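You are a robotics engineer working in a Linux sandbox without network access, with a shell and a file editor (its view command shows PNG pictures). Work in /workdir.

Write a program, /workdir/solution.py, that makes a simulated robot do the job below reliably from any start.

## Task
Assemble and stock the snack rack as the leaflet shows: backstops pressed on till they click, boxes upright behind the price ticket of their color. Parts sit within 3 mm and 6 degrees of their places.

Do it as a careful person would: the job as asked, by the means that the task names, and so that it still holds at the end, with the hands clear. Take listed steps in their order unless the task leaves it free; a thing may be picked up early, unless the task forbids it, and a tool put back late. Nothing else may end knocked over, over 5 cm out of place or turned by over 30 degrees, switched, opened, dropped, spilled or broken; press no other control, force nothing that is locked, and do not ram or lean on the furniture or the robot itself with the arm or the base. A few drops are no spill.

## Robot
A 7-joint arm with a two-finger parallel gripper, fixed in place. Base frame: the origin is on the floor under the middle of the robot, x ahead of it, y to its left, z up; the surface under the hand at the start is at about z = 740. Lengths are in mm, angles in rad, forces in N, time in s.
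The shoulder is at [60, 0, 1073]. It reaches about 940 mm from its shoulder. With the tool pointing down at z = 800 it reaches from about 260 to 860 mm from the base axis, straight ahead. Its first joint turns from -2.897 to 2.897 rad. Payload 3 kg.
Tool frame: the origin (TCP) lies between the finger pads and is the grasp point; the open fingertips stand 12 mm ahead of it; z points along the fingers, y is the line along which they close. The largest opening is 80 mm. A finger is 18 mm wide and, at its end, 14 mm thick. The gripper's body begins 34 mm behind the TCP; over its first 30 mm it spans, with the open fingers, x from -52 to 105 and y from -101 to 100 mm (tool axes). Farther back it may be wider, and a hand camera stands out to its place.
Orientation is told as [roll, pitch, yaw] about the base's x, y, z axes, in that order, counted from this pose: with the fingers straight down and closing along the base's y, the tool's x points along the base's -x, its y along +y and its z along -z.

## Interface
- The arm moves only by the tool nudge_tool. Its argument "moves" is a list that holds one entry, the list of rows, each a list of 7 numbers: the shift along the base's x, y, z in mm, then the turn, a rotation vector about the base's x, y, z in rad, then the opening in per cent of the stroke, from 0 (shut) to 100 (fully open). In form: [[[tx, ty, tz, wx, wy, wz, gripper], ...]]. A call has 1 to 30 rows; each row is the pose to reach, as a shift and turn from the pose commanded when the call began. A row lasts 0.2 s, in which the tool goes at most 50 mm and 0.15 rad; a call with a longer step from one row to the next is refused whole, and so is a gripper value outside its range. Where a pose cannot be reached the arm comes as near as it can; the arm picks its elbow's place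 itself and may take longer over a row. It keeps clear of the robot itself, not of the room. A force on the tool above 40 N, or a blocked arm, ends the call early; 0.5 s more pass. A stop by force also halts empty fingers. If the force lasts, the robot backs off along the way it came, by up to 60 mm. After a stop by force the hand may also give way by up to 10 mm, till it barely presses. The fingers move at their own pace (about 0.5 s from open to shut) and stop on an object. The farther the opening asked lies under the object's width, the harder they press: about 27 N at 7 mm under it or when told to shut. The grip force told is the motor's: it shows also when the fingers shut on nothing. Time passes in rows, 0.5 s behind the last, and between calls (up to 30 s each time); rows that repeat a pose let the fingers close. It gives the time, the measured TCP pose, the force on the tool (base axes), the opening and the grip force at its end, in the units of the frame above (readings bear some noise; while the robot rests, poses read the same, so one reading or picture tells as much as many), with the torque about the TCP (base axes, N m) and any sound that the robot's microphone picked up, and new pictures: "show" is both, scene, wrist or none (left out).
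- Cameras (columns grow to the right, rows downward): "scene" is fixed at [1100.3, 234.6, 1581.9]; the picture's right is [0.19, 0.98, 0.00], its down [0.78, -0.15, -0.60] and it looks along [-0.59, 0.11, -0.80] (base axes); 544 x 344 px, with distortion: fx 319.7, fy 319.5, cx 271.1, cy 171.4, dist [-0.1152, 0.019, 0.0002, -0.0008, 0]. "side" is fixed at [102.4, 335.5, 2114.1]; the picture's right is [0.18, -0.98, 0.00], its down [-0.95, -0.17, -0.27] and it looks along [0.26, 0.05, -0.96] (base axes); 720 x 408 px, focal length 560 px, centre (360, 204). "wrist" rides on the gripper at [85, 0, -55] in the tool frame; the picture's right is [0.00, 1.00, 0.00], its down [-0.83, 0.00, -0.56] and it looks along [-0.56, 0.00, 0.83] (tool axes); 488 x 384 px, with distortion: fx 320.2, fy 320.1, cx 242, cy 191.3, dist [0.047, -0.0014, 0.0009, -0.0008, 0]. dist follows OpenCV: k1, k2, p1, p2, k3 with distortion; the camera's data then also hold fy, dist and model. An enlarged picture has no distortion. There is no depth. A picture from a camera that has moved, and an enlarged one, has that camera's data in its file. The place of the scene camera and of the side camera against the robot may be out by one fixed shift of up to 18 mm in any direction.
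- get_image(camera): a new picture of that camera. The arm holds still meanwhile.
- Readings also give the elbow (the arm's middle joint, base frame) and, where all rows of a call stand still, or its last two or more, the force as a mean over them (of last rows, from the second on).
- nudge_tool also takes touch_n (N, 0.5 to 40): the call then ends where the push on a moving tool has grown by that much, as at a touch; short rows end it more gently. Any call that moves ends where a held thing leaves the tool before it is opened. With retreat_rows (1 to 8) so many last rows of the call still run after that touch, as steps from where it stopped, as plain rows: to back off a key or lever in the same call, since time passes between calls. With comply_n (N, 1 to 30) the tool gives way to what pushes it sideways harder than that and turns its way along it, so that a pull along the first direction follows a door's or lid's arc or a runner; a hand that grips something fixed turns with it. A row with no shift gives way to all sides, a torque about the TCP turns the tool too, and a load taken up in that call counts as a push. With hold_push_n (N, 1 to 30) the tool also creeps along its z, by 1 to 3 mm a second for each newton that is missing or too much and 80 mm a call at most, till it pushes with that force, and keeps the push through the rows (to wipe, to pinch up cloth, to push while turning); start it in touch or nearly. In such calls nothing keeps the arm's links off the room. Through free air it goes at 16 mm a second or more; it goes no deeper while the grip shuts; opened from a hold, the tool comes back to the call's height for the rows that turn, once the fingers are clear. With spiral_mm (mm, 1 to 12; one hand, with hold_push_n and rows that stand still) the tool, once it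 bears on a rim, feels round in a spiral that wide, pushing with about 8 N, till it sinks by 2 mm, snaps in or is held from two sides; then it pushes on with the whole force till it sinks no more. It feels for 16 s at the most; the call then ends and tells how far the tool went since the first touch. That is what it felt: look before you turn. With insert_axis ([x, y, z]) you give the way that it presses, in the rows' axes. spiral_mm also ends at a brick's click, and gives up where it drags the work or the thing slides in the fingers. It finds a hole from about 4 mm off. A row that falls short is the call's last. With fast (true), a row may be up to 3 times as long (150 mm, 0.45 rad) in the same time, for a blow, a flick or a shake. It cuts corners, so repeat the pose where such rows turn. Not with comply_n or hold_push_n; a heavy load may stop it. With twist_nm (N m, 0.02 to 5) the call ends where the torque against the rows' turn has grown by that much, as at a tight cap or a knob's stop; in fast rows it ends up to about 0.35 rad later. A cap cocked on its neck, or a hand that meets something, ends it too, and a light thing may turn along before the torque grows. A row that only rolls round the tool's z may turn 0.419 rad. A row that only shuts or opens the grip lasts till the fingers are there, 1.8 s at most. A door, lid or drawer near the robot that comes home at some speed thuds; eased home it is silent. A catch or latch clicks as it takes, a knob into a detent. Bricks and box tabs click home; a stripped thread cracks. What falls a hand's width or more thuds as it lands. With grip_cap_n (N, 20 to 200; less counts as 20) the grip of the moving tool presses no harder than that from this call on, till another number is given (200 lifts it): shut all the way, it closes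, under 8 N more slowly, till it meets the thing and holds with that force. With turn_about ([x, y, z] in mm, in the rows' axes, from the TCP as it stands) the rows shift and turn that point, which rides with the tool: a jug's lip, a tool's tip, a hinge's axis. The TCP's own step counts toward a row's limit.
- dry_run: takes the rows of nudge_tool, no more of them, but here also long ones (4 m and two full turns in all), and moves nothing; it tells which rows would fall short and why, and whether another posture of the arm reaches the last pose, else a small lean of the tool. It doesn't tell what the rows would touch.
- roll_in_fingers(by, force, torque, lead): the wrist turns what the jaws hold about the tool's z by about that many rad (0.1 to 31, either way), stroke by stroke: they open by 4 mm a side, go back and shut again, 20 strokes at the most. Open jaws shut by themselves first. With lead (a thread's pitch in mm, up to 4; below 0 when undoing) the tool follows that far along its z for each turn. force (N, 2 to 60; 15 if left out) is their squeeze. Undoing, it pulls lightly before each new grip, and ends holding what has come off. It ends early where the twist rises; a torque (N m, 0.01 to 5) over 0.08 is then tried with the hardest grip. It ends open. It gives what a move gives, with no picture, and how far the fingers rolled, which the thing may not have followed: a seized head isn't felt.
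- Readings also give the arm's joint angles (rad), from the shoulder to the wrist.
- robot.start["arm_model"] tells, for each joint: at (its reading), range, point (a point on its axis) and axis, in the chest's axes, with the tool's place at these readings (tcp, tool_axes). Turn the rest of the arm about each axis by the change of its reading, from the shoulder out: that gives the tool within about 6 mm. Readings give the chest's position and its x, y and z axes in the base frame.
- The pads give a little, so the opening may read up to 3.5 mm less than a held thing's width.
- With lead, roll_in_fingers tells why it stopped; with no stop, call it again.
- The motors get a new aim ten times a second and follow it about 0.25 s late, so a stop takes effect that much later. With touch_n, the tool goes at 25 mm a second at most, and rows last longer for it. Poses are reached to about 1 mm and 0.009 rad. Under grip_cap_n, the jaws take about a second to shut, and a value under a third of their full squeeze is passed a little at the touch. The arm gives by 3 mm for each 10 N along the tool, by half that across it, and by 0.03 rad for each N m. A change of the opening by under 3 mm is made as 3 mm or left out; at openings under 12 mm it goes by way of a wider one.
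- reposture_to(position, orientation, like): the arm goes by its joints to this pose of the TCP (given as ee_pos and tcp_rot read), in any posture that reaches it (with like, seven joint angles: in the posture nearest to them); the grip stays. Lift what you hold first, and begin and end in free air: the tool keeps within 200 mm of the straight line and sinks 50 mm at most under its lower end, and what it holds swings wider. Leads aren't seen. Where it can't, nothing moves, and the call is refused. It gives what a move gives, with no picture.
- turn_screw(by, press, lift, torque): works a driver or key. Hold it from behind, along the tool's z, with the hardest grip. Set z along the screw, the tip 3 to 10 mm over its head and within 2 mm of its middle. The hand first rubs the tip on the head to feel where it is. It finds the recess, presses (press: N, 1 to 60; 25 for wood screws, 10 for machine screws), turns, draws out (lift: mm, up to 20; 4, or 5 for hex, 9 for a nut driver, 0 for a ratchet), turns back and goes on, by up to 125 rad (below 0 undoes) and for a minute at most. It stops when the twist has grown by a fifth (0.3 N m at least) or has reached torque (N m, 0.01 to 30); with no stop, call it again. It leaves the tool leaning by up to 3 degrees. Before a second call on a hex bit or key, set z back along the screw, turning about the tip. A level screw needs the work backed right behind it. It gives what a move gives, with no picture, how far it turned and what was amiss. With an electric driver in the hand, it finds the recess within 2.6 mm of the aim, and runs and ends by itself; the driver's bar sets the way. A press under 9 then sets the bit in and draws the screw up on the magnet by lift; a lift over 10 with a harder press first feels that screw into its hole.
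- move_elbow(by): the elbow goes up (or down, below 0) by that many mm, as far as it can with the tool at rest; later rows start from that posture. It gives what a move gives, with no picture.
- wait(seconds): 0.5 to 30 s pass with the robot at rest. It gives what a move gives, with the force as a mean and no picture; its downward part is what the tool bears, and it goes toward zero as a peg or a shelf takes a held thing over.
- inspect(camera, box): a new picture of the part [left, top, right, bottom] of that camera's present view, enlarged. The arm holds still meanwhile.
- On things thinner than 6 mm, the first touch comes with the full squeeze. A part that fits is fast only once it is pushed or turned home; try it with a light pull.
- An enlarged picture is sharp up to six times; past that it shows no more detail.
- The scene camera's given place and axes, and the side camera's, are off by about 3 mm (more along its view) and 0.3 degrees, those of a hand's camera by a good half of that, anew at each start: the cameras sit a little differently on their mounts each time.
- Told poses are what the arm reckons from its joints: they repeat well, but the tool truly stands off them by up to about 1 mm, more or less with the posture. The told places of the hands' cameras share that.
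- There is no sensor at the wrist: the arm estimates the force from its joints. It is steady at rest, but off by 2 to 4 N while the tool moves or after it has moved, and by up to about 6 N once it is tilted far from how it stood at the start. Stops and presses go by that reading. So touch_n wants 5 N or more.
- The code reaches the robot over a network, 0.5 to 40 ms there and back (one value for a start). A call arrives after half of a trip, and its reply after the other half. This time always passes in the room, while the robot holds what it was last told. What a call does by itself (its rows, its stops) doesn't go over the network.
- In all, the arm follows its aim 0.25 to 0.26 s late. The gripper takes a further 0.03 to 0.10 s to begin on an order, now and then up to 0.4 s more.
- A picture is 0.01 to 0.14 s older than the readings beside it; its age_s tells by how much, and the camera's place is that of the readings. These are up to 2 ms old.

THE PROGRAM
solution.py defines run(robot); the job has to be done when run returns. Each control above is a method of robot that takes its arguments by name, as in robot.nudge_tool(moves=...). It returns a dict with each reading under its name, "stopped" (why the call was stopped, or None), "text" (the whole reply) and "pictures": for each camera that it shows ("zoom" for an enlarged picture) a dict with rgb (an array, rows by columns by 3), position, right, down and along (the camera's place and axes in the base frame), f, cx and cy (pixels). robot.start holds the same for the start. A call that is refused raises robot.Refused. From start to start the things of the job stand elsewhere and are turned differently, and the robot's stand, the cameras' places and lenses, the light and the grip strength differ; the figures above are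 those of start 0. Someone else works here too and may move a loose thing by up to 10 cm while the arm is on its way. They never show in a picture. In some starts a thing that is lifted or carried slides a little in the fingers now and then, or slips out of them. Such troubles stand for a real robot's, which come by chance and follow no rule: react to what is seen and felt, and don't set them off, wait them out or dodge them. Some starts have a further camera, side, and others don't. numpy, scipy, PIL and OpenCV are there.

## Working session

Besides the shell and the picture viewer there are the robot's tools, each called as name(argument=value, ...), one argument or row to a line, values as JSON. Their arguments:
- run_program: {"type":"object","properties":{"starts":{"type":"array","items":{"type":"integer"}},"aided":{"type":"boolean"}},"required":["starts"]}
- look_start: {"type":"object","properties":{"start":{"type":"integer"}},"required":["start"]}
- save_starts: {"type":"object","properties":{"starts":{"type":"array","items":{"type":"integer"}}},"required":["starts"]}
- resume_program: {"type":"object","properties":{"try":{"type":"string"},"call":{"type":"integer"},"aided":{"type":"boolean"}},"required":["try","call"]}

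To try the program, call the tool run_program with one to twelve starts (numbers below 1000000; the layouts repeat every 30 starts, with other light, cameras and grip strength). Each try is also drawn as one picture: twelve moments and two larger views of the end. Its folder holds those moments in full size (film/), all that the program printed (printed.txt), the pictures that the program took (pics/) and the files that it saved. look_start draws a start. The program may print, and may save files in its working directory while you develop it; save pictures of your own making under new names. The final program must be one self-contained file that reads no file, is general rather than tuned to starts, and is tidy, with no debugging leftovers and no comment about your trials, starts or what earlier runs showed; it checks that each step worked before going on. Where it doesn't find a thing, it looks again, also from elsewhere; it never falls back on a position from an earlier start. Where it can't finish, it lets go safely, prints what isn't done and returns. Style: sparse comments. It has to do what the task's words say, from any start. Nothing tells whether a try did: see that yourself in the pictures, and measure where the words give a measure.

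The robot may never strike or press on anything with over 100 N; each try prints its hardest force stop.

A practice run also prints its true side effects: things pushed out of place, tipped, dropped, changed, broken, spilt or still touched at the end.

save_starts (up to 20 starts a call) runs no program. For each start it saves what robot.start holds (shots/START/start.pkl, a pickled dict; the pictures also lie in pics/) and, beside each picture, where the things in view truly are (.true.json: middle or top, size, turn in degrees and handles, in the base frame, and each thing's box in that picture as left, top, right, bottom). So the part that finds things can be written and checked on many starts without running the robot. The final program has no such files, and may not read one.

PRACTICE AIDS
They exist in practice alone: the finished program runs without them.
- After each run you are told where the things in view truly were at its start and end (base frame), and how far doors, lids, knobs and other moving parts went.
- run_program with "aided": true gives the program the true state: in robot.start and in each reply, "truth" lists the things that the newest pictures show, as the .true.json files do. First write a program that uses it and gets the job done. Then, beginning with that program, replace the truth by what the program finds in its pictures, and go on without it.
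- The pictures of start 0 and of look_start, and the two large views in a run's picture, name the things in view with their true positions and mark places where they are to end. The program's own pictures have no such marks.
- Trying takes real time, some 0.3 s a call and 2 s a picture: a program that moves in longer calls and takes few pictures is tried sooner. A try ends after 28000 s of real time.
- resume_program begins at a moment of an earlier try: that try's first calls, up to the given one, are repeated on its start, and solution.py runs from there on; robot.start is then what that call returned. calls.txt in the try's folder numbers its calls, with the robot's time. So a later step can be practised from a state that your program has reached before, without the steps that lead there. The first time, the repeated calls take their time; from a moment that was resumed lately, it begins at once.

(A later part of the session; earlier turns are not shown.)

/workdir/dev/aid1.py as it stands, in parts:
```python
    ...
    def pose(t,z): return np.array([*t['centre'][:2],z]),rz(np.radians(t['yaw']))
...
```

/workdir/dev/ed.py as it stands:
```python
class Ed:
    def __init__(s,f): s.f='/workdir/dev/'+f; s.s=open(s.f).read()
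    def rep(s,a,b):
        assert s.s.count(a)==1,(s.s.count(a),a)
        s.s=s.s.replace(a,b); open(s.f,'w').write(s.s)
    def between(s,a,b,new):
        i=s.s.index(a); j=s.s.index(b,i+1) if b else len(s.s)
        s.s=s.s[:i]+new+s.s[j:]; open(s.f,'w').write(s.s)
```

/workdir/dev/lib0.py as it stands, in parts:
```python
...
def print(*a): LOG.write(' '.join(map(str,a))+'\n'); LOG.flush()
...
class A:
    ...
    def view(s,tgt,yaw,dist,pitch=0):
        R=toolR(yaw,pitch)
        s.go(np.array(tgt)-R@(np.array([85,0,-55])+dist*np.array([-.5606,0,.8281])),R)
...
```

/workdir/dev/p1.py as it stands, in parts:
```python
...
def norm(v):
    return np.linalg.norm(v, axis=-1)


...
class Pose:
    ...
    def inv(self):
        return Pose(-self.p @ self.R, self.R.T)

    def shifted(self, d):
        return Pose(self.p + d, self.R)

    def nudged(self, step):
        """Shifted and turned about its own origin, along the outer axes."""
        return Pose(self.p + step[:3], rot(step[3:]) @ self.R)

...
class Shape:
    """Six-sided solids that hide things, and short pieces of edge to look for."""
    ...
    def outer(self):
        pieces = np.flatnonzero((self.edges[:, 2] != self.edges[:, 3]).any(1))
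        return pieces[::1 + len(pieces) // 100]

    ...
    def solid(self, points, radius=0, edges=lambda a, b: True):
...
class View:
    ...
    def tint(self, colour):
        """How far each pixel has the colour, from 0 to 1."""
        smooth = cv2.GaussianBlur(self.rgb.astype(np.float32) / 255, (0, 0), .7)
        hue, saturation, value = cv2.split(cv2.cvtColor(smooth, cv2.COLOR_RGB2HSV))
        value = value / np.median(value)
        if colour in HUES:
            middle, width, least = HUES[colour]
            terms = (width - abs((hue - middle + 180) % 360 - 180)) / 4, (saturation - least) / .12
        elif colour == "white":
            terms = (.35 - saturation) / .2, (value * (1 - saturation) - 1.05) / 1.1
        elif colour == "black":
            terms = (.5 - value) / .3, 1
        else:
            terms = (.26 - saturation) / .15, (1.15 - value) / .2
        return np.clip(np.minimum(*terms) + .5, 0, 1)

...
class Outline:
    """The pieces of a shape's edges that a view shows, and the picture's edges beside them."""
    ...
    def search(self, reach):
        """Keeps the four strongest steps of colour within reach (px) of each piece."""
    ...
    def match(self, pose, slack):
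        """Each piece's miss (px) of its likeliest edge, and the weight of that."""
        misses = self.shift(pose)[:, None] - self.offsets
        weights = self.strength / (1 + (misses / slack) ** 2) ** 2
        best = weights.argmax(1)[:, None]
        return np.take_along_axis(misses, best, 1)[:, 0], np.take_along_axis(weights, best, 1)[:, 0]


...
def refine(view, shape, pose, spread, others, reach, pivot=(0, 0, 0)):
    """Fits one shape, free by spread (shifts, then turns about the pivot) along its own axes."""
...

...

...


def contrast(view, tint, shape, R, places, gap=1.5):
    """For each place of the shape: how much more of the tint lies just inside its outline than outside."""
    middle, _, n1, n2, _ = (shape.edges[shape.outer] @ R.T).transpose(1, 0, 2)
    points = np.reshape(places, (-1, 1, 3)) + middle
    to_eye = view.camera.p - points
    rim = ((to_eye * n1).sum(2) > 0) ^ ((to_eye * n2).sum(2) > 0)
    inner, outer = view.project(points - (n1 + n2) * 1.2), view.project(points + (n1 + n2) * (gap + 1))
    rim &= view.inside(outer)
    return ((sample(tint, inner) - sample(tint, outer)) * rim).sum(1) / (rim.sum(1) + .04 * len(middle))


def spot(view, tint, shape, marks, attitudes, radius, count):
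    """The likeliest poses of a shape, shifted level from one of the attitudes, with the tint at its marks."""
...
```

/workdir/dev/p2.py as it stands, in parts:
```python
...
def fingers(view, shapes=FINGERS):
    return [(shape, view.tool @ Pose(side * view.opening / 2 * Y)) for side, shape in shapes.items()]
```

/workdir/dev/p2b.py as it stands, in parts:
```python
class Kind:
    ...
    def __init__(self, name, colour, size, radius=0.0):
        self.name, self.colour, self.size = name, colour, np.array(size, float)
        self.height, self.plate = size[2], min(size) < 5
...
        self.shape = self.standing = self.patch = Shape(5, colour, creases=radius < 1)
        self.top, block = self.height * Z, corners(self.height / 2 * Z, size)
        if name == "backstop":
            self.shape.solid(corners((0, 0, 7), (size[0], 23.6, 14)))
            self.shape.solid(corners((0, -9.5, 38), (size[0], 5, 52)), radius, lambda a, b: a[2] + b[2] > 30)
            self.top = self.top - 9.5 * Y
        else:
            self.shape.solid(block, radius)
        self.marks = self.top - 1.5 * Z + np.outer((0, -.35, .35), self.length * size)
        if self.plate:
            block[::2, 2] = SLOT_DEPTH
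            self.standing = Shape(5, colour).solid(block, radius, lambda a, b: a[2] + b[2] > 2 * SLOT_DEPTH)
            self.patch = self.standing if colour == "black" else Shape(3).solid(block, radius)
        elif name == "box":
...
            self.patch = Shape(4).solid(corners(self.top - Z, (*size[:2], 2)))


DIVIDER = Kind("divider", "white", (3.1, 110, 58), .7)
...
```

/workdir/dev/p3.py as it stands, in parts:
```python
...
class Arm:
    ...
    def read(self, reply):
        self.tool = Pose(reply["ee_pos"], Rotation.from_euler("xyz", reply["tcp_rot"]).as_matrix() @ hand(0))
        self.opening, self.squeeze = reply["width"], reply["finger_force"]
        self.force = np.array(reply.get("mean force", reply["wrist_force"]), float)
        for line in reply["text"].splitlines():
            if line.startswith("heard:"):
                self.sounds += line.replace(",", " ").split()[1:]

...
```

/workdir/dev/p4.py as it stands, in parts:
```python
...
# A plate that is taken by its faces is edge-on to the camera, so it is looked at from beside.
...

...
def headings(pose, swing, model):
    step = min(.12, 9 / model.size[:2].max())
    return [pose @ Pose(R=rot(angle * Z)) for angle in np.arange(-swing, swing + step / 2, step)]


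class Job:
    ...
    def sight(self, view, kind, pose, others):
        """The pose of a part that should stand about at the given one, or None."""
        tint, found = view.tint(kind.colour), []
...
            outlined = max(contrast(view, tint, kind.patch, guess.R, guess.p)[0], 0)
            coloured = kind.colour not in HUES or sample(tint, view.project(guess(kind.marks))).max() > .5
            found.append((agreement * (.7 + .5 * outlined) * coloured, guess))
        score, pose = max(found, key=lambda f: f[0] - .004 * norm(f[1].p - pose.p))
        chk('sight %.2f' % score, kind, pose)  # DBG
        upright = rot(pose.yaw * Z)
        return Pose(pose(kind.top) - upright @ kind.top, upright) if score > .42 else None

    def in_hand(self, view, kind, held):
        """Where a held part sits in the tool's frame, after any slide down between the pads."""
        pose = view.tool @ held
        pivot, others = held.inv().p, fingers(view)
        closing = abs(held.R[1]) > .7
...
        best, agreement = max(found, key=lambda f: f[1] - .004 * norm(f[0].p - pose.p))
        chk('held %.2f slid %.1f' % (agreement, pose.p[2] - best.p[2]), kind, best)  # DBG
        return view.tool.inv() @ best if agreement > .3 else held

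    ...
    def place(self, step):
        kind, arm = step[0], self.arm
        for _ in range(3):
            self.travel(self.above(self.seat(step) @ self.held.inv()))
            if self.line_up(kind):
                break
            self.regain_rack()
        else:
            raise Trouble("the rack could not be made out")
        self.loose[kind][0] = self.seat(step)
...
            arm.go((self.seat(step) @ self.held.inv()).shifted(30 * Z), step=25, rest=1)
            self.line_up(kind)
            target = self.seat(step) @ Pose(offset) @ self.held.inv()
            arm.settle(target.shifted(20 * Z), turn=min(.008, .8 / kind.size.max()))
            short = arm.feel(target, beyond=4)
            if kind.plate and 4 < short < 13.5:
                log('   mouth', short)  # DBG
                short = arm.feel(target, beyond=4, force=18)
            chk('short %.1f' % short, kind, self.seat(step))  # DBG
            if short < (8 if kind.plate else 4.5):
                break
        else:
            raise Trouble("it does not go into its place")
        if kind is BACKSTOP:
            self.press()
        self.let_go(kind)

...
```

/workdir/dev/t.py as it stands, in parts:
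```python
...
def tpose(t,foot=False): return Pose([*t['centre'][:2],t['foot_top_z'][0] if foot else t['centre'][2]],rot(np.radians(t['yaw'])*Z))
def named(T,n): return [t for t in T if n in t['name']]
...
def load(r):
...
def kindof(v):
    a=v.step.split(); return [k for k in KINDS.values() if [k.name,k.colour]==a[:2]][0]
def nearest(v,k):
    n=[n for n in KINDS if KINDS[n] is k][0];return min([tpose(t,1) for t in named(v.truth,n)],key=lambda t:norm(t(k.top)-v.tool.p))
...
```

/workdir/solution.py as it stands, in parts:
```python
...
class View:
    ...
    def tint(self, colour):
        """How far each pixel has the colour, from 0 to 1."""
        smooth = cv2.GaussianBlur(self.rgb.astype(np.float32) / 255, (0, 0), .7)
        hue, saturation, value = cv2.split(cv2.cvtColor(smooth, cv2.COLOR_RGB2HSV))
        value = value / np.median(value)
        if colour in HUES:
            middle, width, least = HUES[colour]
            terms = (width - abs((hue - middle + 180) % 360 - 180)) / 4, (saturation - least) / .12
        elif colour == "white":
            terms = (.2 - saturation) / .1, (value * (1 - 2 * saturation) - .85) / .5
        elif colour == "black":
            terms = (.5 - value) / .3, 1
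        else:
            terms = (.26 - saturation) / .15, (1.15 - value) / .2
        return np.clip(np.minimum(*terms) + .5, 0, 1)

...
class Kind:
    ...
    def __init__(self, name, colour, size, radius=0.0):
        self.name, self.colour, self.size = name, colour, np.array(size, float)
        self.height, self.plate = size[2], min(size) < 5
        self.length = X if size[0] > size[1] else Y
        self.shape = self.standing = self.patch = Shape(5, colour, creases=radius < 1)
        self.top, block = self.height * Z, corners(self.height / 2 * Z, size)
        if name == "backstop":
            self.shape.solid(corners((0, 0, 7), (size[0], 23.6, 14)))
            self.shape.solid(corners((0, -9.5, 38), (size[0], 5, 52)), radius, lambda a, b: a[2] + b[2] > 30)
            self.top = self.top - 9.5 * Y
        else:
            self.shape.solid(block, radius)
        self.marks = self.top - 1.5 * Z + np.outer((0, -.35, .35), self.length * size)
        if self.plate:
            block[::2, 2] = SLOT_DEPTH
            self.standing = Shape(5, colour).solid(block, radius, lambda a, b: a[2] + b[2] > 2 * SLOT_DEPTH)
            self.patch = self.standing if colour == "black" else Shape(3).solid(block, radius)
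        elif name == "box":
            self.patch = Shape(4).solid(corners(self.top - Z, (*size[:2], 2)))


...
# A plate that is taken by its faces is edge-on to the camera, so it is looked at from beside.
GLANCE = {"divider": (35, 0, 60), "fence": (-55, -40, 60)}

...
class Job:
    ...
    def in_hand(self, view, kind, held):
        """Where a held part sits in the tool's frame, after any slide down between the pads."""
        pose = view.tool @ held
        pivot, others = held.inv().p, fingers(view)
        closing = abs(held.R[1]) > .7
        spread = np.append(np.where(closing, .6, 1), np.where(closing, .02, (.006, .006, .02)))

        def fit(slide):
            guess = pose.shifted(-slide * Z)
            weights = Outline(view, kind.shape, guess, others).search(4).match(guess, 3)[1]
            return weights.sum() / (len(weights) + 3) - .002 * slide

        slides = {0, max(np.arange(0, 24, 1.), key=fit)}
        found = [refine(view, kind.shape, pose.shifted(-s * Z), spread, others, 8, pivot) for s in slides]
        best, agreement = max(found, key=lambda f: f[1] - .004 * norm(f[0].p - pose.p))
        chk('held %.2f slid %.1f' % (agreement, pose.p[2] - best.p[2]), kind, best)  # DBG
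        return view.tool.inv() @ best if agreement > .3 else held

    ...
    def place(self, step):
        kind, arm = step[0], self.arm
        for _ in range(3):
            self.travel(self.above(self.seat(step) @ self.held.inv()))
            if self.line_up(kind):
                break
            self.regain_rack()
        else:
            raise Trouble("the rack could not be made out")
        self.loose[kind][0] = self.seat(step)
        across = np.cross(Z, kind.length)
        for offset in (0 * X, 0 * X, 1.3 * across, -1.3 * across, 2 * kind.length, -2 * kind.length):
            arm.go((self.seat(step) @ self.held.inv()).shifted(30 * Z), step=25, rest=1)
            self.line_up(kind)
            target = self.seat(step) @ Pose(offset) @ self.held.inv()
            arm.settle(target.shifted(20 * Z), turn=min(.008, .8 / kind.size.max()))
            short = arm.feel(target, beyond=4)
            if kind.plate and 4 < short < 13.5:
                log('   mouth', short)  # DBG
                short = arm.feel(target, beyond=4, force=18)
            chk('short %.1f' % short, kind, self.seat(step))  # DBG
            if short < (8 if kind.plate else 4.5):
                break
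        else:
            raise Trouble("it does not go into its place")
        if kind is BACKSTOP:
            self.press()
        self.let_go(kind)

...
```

View /workdir/m.png

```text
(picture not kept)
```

```bash
cd /workdir; python3 - <<'E'
exec(open('/workdir/dev/ed.py').read())
e=Ed('p1.py')
e.rep('(value * (1 - 2 * saturation) - .85) / .5','(value * (1 - saturation) - 1.05) / 1.1')
e.rep('terms = (.2 - saturation) / .1,','terms = (.35 - saturation) / .2,')
e.rep('''def contrast(''','''def scan(view, shape, pose, shifts, others, cost):
    """The pose with that one of the shifts which fits best, when each mm of shift has a cost."""
    def merit(shift):
        guess = pose.shifted(shift)
        return (Outline(view, shape, guess, others).search(4).match(guess, 3)[1] - .45).sum() - cost * norm(shift)

    return pose.shifted(max(shifts, key=merit))


def contrast(''')
e=Ed('p2b.py')
e.rep('''            self.patch = Shape(4)''','''            self.shape = Shape(5, colour).solid(block * (.99, 1, 1))
            self.patch = Shape(4)''')
e=Ed('p4.py')
e.between('        tint, found = view.tint(kind.colour), []','            outlined =','''        tint, found = view.tint(kind.colour), []
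        along, across = (np.outer(np.arange(-14, 15), pose.R @ way) for way in (kind.length, kind.across))
        guesses = spot(view, tint, kind.patch, kind.marks, headings(pose, .12, kind), 15, 2)
        for guess in guesses + [scan(view, kind.standing, pose, across / 2, others, .2)]:
            guess, _ = refine(view, kind.standing, guess, (3, 3, .8, .01, .01, .04), others, 8)
            guess = guess.shifted(along[15] * ((pose.p - guess.p) @ along[15]))
            guess = scan(view, kind.standing, guess, along, others, .1)
            spread = np.array([2, 2, .8, .01, .01, .03]) + np.append(0 * Z, kind.plate * .03 * kind.length)
            guess, agreement = refine(view, kind.standing, guess, spread, others, 6, kind.top)
''')
e.between('        def fit(slide):','        best, agreement = max','''        guesses = pose, scan(view, kind.shape, pose, np.outer(np.arange(24), -Z), others, .3)
        found = [refine(view, kind.shape, guess, spread, others, 8, pivot) for guess in guesses]
''')
e.rep('''np.where(closing, .6, 1), np.where(closing, .02, (.006, .006, .02)))

''','''np.where(closing, .6, (.3, .3, 1)), np.where(closing, .02, (.006, .006, .02)))
''')
e.rep('"divider": (35, 0, 60), "fence": (-55, -40, 60)','"divider": (60, 15, 80), "fence": (-55, -60, 75)')
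e.rep('''        across = np.cross(Z, kind.length)
''','');e.rep('1.3 * across, -1.3 * across','kind.across, -kind.across')
e=Ed('p2b.py')
e.rep('self.length = X if size[0] > size[1] else Y','self.length, self.across = (X, Y) if size[0] > size[1] else (Y, X)')
E
cat >> dev/t.py <<'E'
exec(open('dev/p4.py').read());OUT=[]
def log(*a): pass
def chk(tag,k,p): OUT.append(tag)
def job(B,done=()):
    j=Job.__new__(Job);j.rack=B;j.done=list(done);return j
E
cat > dev/t2.py <<'E'
exec(open('dev/t.py').read())
R={};rng=np.random.default_rng(0)
for r in sorted(glob.glob(sys.argv[1])):
    V,B=load(r);j=job(B)
    for i,v in enumerate(V):
        if 'sight' not in v.tag or not v.step.startswith(tuple(sys.argv[2:])): continue
        k=kindof(v);t=nearest(v,k)
        if k is DIVIDER: t=min([tpose(t,1) for t in named(v.truth,'div')],key=lambda t:abs(t.inv()(v.tool.p)[0]-45))
        for n in range(3):
            p=j.sight(v,k,t@Pose().nudged(rng.uniform(-1,1,6)*[5,5,.5,0,0,.03]),fingers(v))
            e=t.inv()(p.p) if p else np.ones(3)*99
            R.setdefault(k.name,[]).append([*abs(e),float(OUT[-1].split()[1])])
            if abs(e@k.length)>2.5: print(r,i,k.name,e,OUT[-1])
for k,a in R.items(): print(k,len(a),np.percentile(a,[0,50,90,100],axis=0).T.ravel())
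E
python3 dev/t2.py 'runs/010*' div fence back ticket
```

```text
runs/010_start4 16 divider [-2.41 -3.41  0.12] sight 0.58
runs/010_start8 16 divider [ -2.61 -10.91  -0.5 ] sight 0.55
divider 54 [ 0.02  0.58  2.23  3.02  0.01  0.86  1.93 10.91  0.    0.43  0.77  1.    0.52  0.6   0.71  0.72]
backstop 84 [0.   0.38 0.73 1.11 0.01 0.66 1.72 2.05 0.01 0.86 1.18 1.64 0.78 0.94 0.97 0.98]
fence 30 [0.02 0.56 1.13 1.94 0.05 0.31 0.67 3.78 0.03 0.33 0.78 0.92 0.57 0.77 0.9  0.94]
ticket 36 [0.02 0.24 0.65 0.76 0.   0.28 0.92 1.65 0.2  0.69 1.18 1.21 0.92 0.99 1.03 1.04]
```

```bash
cd /workdir; ls dev; wc -l dev/p*.py dev/dbg.py; cat dev/p4.py
```

```text
aid1.py
cal.pkl
col.py
dbg.py
ed.py
ev.py
geo.py
leaf.py
lg.sh
lib0.py
mk.sh
mv.py
ortho.py
p1.py
p2.py
p2b.py
p3.py
p4.py
show.py
st.py
t.py
t1.py
t2.py
t3.py
  347 dev/p1.py
   50 dev/p2.py
   40 dev/p2b.py
  102 dev/p3.py
  394 dev/p4.py
   39 dev/dbg.py
  972 total


# ---------------------------------------------------------------- the job

TABLE = 740
CLEARANCE = 128
# The lowest places of the fingertips, the hand and its camera.
UNDERSIDE = np.array([(0, 0, 14), (105, 0, -34), (-52, 0, -34)], float)
# Openings: to go round a part, to hold it, to let it go.
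JAWS = {"divider": (26, 0, 16), "fence": (26, 0, 16), "backstop": (50, 0, 39), "box": (69, 55, 61.5),
        "ticket": (64, 47, 57)}
# A plate that is taken by its faces is edge-on to the camera, so it is looked at from beside.
GLANCE = {"divider": (60, 15, 80), "fence": (-55, -60, 75)}


def grips(kind):
    """Poses of the tool on a part, the best first; the later ones reach farther."""
    if kind is DIVIDER:
        return [Pose(kind.top + (0, y, -16), hand(np.pi / 2)) for y in (0, -15)]
    if kind is FENCE:
        return [Pose(kind.top + (x, 0, -12), hand(0)) for x in (0, -20)]
    if kind is BACKSTOP:
        return [Pose(kind.top - 15 * Z, hand(np.pi / 2, pitch)) for pitch in np.arange(0, .41, .1)]
    if kind.name == "box":
        return [Pose(kind.top - (0, 10 * pitch, 12 - 5 * pitch), hand(np.pi / 2, pitch))
                for pitch in np.arange(0, .76, .05)]
    return [Pose(kind.top - 5.5 * Z, hand(np.pi / 2, .38))]


def headings(pose, swing, model):
    step = min(.12, 9 / model.size[:2].max())
    return [pose @ Pose(R=rot(angle * Z)) for angle in np.arange(-swing, swing + step / 2, step)]


class Job:
    def __init__(self, robot):
        self.robot, self.arm, self.mount = robot, Arm(robot), MOUNT
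        self.rack = self.holder = self.held = self.source = None
        self.loose = {kind: [] for kind, _ in STEPS}
        self.done = []
        self.cargo = UNDERSIDE
        self.tray_shift = np.zeros(3)

    # ------------------------------------------------------------ looking

    def look(self):
        view = View(self.robot.get_image(camera="wrist")["pictures"]["wrist"], self.arm.tool, self.arm.opening)
        view.camera = view.tool @ self.mount
        return view

    def look_at(self, target, yaw, distance, pitch=0.0):
        self.travel(self.arm.viewpoint(target, yaw, distance, pitch))
        return self.look()

    def seat(self, step):
        return self.rack @ Pose((*step[1], FLOOR))

    def in_the_way(self, view, but=None):
        return fingers(view) + [(step[0].shape, self.seat(step)) for step in self.done if step != but]

    def find_rack(self):
        """Looks round from high up, beginning where the scene camera sees the most colour."""
        arm = self.arm
        scene = View(self.robot.get_image(camera="scene")["pictures"]["scene"])
        coloured = np.argwhere(scene.tint("red") + scene.tint("blue") > .9)[:, ::-1] * 1.
        points = scene.on_level(coloured, TABLE + 80) if len(coloured) else np.zeros((0, 3))
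        points = points[norm(points - arm.shoulder) < 1000]
        first = arm.bearing(np.median(points, 0)) - .3 if len(points) else arm.bearing(arm.tool.p)
        for turn in (0, -.4, .4, -.9, .9, -1.4, 1.4):
            bearing, now = first + turn, arm.bearing(arm.tool.p)
            arc = [Pose(arm.shoulder + rot(b * Z) @ (420, 0, 120), hand(b))
                   for b in np.linspace(now, bearing, 2 + int(abs(bearing - now) / .4))]
            arm.go(self.above(arm.aim), *arc[1:], rest=1)
            view = self.look()
            facing = Pose(view.on_level(view.centre, TABLE)[0], rot((bearing - np.pi / 2) * Z))
            for score, pose in find(view, Base, headings(facing, 1, Base), 450, fingers(view)):
                log('rack?', score, pose.p)  # DBG
                if score > (.2 if self.done else .33):
                    self.rack = Pose(pose.p, rot(pose.yaw * Z))
                    return view
        raise Trouble("the rack's base was not found")

    def calibrate(self):
        """Finds how the camera truly sits, from the finger pads and from the rack seen from several sides."""
        views = [self.find_rack()]
        for turn, distance, pitch in ((0, 280, -.4), (1.1, 260, 0), (0, 235, 0), (-1.1, 260, 0)):
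            views.append(self.look_at(self.rack(10 * Z), self.rack.yaw + np.pi / 2 + turn, distance, pitch))

        def pads(x):
            for view in views:
                view.camera = view.tool @ MOUNT.nudged(x[:6])
            return [(view, *pad, []) for view in views for pad in fingers(view, PADS)]

        def pads_and_rack(x):
            return pads(x) + [(view, Base.shape, self.rack.nudged(x[6:]), fingers(view)) for view in views[1:]]

        spread = [2.5] * 3 + [.005] * 3
        x, _ = adjust(pads, spread, 20)
        x, agreements = adjust(pads_and_rack, spread + [5, 5, 3, 1e-6, 1e-6, .03], 12, np.append(x, np.zeros(6)))
        log('calib', x[:3], x[3:6] * 1000, x[6:9], np.array(agreements[-5:]))  # DBG
        if min(agreements[-4:]) < .45:
            raise Trouble("the views of the rack disagree")
        self.mount, self.rack = MOUNT.nudged(x[:6]), self.rack.nudged(x[6:])
        chk('rack', 'base', self.rack); final(self)  # DBG

    def track_rack(self, view, others=()):
        """Refits the rack; tells whether it still stands about where it did."""
        others = self.in_the_way(view) + list(others)
        pose, agreement = refine(view, Base.shape, self.rack, (1.5, 1.5, .5, 1e-3, 1e-3, .01), others, 6)
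        chk('track %.2f' % agreement, 'base', pose)  # DBG
        if agreement > .3:
            self.rack = Pose(pose.p, rot(pose.yaw * Z))
        return agreement > .3

    def regain_rack(self):
        self.find_rack()
        view = self.look_at(self.rack((0, -40, 10)), self.rack.yaw + np.pi / 2, 380, -.2)
        self.rack, _ = refine(view, Base.shape, self.rack, (5, 5, .5, 1e-6, 1e-6, .03), self.in_the_way(view), 8)

    def wanted(self, kind):
        return sum(step[0] is kind and step not in self.done for step in STEPS)

    def survey(self, kind):
        """Looks for the parts that are not yet in the rack, first on the tray where this kind comes."""
        side = 1 if kind.plate else -1
        self.loose[kind] = []
        stations = ((315, -20 if kind.plate else 0, 0), (315, 20, .6), (300, -110, -.4), (315, 110, 0),
                    (0, -80, 0), (-315, 0, 0))
        for x, y, turn in stations:
            middle = self.rack @ Pose((side * x, y, TRAY_FLOOR))
            view = self.look_at(middle(25 * Z), self.arm.bearing(middle.p) + side * turn, 420, -.3)
            for other in self.loose:
                if other.plate == kind.plate and len(self.loose[other]) < self.wanted(other):
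                    self.gather(view, other, middle)
            if len(self.loose[kind]) >= self.wanted(kind):
                return
        if not self.loose[kind]:
            raise Trouble("it was not found")

    def gather(self, view, kind, middle):
        known = self.loose[kind]
        seats = [self.seat(step) for step in self.done]
        for score, pose in find(view, kind, headings(middle, .8, kind), 280, fingers(view), 3):
            x, y, _ = self.rack.inv()(pose.p)
            if abs(x) < 123 and abs(y) < 85:
                top = view.on_level(view.project(pose(kind.top)), self.rack.p[2] + FLOOR + kind.height)[0]
                pose = pose.shifted(top - pose(kind.top))
            on_leaflet = y > 260 or (abs(x) < 160 and y > 90)
            new = all(norm(pose.p - other.p) > 25 for other in known + seats)
            if score > .33 and new and not on_leaflet and len(known) < self.wanted(kind):
                known.append(pose)
                chk('seen %.2f' % score, kind, pose)  # DBG

    def sight(self, view, kind, pose, others):
        """The pose of a part that should stand about at the given one, or None."""
        tint, found = view.tint(kind.colour), []
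        along, across = (np.outer(np.arange(-14, 15), pose.R @ way) for way in (kind.length, kind.across))
        guesses = spot(view, tint, kind.patch, kind.marks, headings(pose, .12, kind), 15, 2)
        for guess in guesses + [scan(view, kind.standing, pose, across / 2, others, .2)]:
            guess, _ = refine(view, kind.standing, guess, (3, 3, .8, .01, .01, .04), others, 8)
            guess = guess.shifted(along[15] * ((pose.p - guess.p) @ along[15]))
            guess = scan(view, kind.standing, guess, along, others, .1)
            spread = np.array([2, 2, .8, .01, .01, .03]) + np.append(0 * Z, kind.plate * .03 * kind.length)
            guess, agreement = refine(view, kind.standing, guess, spread, others, 6, kind.top)
            outlined = max(contrast(view, tint, kind.patch, guess.R, guess.p)[0], 0)
            coloured = kind.colour not in HUES or sample(tint, view.project(guess(kind.marks))).max() > .5
            found.append((agreement * (.7 + .5 * outlined) * coloured, guess))
        score, pose = max(found, key=lambda f: f[0] - .004 * norm(f[1].p - pose.p))
        chk('sight %.2f' % score, kind, pose)  # DBG
        upright = rot(pose.yaw * Z)
        return Pose(pose(kind.top) - upright @ kind.top, upright) if score > .42 else None

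    def in_hand(self, view, kind, held):
        """Where a held part sits in the tool's frame, after any slide down between the pads."""
        pose = view.tool @ held
        pivot, others = held.inv().p, fingers(view)
        closing = abs(held.R[1]) > .7
        spread = np.append(np.where(closing, .6, (.3, .3, 1)), np.where(closing, .02, (.006, .006, .02)))
        guesses = pose, scan(view, kind.shape, pose, np.outer(np.arange(24), -Z), others, .3)
        found = [refine(view, kind.shape, guess, spread, others, 8, pivot) for guess in guesses]
        best, agreement = max(found, key=lambda f: f[1] - .004 * norm(f[0].p - pose.p))
        chk('held %.2f slid %.1f' % (agreement, pose.p[2] - best.p[2]), kind, best)  # DBG
        return view.tool.inv() @ best if agreement > .3 else held

    # ------------------------------------------------------------ moving

    def above(self, pose):
        """The pose, raised till the hand and what it holds clear everything that stands on the table."""
        return pose.shifted(Z * max(0, TABLE + CLEARANCE - pose(self.cargo)[:, 2].min()))

    def travel(self, pose, **options):
        up, over = self.above(self.arm.aim), self.above(pose)
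        self.arm.go(up, up, over, over, pose, rest=1, **options)

    def holds(self, kind):
        return self.arm.opening > JAWS[kind.name][1] + 1.2 and self.arm.squeeze > 2

    def check_hold(self, kind):
        if not self.holds(kind):
            raise Trouble("it is not in the fingers")

    def drag_tray(self, shift):
        """Slides the parts tray by an empty divider holder."""
        arm, grip = self.arm, Pose(16.5 * Z, hand(np.pi / 2))
        self.travel((self.holder @ grip).shifted(70 * Z), grip=34)
        view = self.look()
        self.holder, agreement = max(
            (refine(view, HOLDER, self.holder @ Pose(x * X), (2, 3, .5, .003, .003, .02), fingers(view), 8)
             for x in (-6, -3, 0, 3, 6)), key=lambda f: f[1])
        log('holder', agreement, self.holder.p, shift)  # DBG
        if agreement < .4:
            raise Trouble("the tray's holder was not found")
        grasp = Pose(self.holder.p, rot(self.holder.yaw * Z)) @ grip
        arm.go(grasp.shifted(20 * Z))
        if arm.feel(grasp) > 3:
            raise Trouble("the fingers do not get round the tray's holder")
        arm.go(grip=6, rest=1)
        arm.go(grasp.shifted(shift), step=10)
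        arm.go(grip=24, rest=1)
        arm.go(arm.aim.shifted(50 * Z))
        self.tray_shift, self.holder = self.tray_shift + shift, self.holder.shifted(shift)
        for kind in self.loose:
            if kind.plate:
                self.loose[kind] = [pose.shifted(shift) for pose in self.loose[kind]]

    def choose_grip(self, kind, pose, seat):
        for grip in grips(kind):
            if max(self.arm.stretch(pose @ grip), self.arm.stretch(seat @ grip)) < ARM_SPAN:
                return grip
        return None

    def approach(self, step):
        """Brings the open hand over the nearest part for this step. Gives its pose and the grip."""
        kind, arm = step[0], self.arm
        for _ in range(5):
            if len(self.loose[kind]) < self.wanted(kind):
                self.survey(kind)
            known = self.loose[kind]
            order = known[0].R[:, 1 if kind.name == "box" else 0]
            known.sort(key=lambda pose: pose.p @ order - 1000 * (norm(pose.p - self.seat(step).p) < 25))
            pose = known[0]
            grip = self.choose_grip(kind, pose, self.seat(step))
            if grip is None:
                way = -self.rack.R[:, 1]
                enough = [d for d in range(0, 160, 4) if self.choose_grip(kind, pose.shifted(d * way), self.seat(step))]
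                if not (kind.plate and self.holder and enough):
                    raise Trouble("it is out of reach")
                self.drag_tray((enough[0] + 10) * way)
                continue
            glance = pose @ Pose(GLANCE.get(kind.name, 45 * Z)) @ grip
            self.travel(glance, grip=JAWS[kind.name][0])
            view = self.look()
            seen = self.sight(view, kind, pose, self.in_the_way(view))
            if seen is None:
                self.loose = {k: [] if k.plate == kind.plate else poses for k, poses in self.loose.items()}
                continue
            known[0] = seen
            if norm(seen.p - pose.p) < 10 and abs(wrap(seen.yaw - pose.yaw)) < .15:
                return seen, grip
        raise Trouble("it could not be made out")

    def pick(self, step):
        kind, arm = step[0], self.arm
        pose, grip = self.approach(step)
        grasp = pose @ grip
        arm.settle(grasp.shifted((kind.height - grip.p[2] + 22) * Z), within=1, turn=.012)
        if arm.feel(grasp) > 4:
            raise Trouble("the fingers met something beside it")
        arm.go(grip=JAWS[kind.name][1], rest=1)
        self.check_hold(kind)
        if kind is DIVIDER and norm(pose.p - self.rack.p) > 150:
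            self.holder = pose
        # The pads centre the part and square it up.
        off = arm.tool.inv() @ grasp
        self.held = first = Pose(off.p * (1, 0, 1), rot(rotvec(off.R) * Y)) @ grip.inv()
        self.source, self.cargo = pose, np.vstack([UNDERSIDE, first(kind.shape.corners - 5 * Z)])
        arm.go(grasp.shifted(45 * Z), step=12)
        self.check_hold(kind)
        self.held = self.in_hand(self.look(), kind, first)
        if norm(self.held(kind.top) - first(kind.top)) > 7:
            raise Trouble("it slid in the fingers")

    def line_up(self, kind):
        """Looks at the held part and the rack together; tells whether the rack is where it was."""
        self.check_hold(kind)
        view = self.look()
        self.held = self.in_hand(view, kind, self.held)
        return self.track_rack(view, [(kind.shape, view.tool @ self.held)])

    def place(self, step):
        kind, arm = step[0], self.arm
        for _ in range(3):
            self.travel(self.above(self.seat(step) @ self.held.inv()))
            if self.line_up(kind):
                break
            self.regain_rack()
        else:
            raise Trouble("the rack could not be made out")
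        self.loose[kind][0] = self.seat(step)
        for offset in (0 * X, 0 * X, kind.across, -kind.across, 2 * kind.length, -2 * kind.length):
            arm.go((self.seat(step) @ self.held.inv()).shifted(30 * Z), step=25, rest=1)
            self.line_up(kind)
            target = self.seat(step) @ Pose(offset) @ self.held.inv()
            arm.settle(target.shifted(20 * Z), turn=min(.008, .8 / kind.size.max()))
            short = arm.feel(target, beyond=4)
            if kind.plate and 4 < short < 13.5:
                log('   mouth', short)  # DBG
                short = arm.feel(target, beyond=4, force=18)
            chk('short %.1f' % short, kind, self.seat(step))  # DBG
            if short < (8 if kind.plate else 4.5):
                break
        else:
            raise Trouble("it does not go into its place")
        if kind is BACKSTOP:
            self.press()
        self.let_go(kind)

    def press(self):
        """Presses the held backstop down, giving way to the sides, till it clicks and stays so when let go."""
        arm = self.arm
        arm.sounds.clear()
        for _ in range(4):
            arm.move(grip=JAWS["backstop"][1], rest=1)
            unloaded = arm.force * (1, 1, 0)
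            for _ in range(12):
                push = arm.force - unloaded
                if arm.sounds[-1:] == ["snap"] or push[2] > 35:
                    break
                if arm.move(arm.aim.shifted(np.append(push[:2] / 7, -3 if push[2] < 27 else -1.5)), step=1.5, rest=1):
                    break
            arm.move(arm.tool.shifted(-2.5 * Z), step=3)
            arm.move(grip=JAWS["backstop"][2], rest=1)
            if arm.sounds[-1:] == ["snap"]:
                return
            arm.go(arm.aim.shifted(3 * Z))
        raise Trouble("it does not click")

    def let_go(self, kind):
        self.arm.move(grip=max(self.arm.grip, JAWS[kind.name][2]), rest=1)
        self.cargo = UNDERSIDE
        self.arm.move(self.arm.aim.shifted(32 * Z), step=12)

    def put_back(self, kind):
        """Frees the hand: what it still holds goes back where it was taken from."""
        arm = self.arm
        if self.holds(kind):
            target = self.source @ self.held.inv()
            if norm((target.p - arm.tool.p)[:2]) > 10:
                self.travel(self.above(target))
            arm.settle(target.shifted(20 * Z))
            arm.feel(target, beyond=4)
        self.loose[kind][:1] = [self.source] if self.holds(kind) else self.loose[kind][:1]
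        self.let_go(kind)

    def confirm(self, step):
        kind = step[0]
        self.arm.go(self.seat(step) @ Pose(GLANCE.get(kind.name, 50 * Z)) @ self.held.inv(), rest=1)
        view = self.look()
        self.track_rack(view, [(kind.shape, self.seat(step))])
        pose = self.sight(view, kind, self.seat(step), self.in_the_way(view) + [(Base.shape, self.rack)])
        if pose is None:
            raise Trouble("it is not seen in its place")
        miss = self.seat(step).inv() @ pose
        log('   miss', miss.p, round(miss.yaw, 3))  # DBG
        if norm(miss.p[:2]) > (5 if kind.plate else 2.3) or abs(miss.yaw) > .08:
            raise Trouble("it stands off its place")
        self.loose[kind].pop(0)
        self.done.append(step)

    def do(self, step):
        for tries_left in range(4, -1, -1):
            try:
                log('STEP', step[0].name, step[0].colour, step[1])  # DBG
                self.pick(step)
                self.place(step)
                return self.confirm(step)
            except Trouble:
                log('TROUBLE', __import__('sys').exc_info()[1])  # DBG
                self.put_back(step[0])
                if not tries_left:
                    raise


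def run(robot):
    job = Job(robot)
    try:
        job.calibrate()
        for step in STEPS:
            job.do(step)
        if job.tray_shift.any():
            job.drag_tray(-job.tray_shift)
        job.look_at(job.rack(40 * Z), job.rack.yaw + np.pi / 2, 330, 0)
    except Trouble as trouble:
        print("stopped:", trouble, len(job.done))
```

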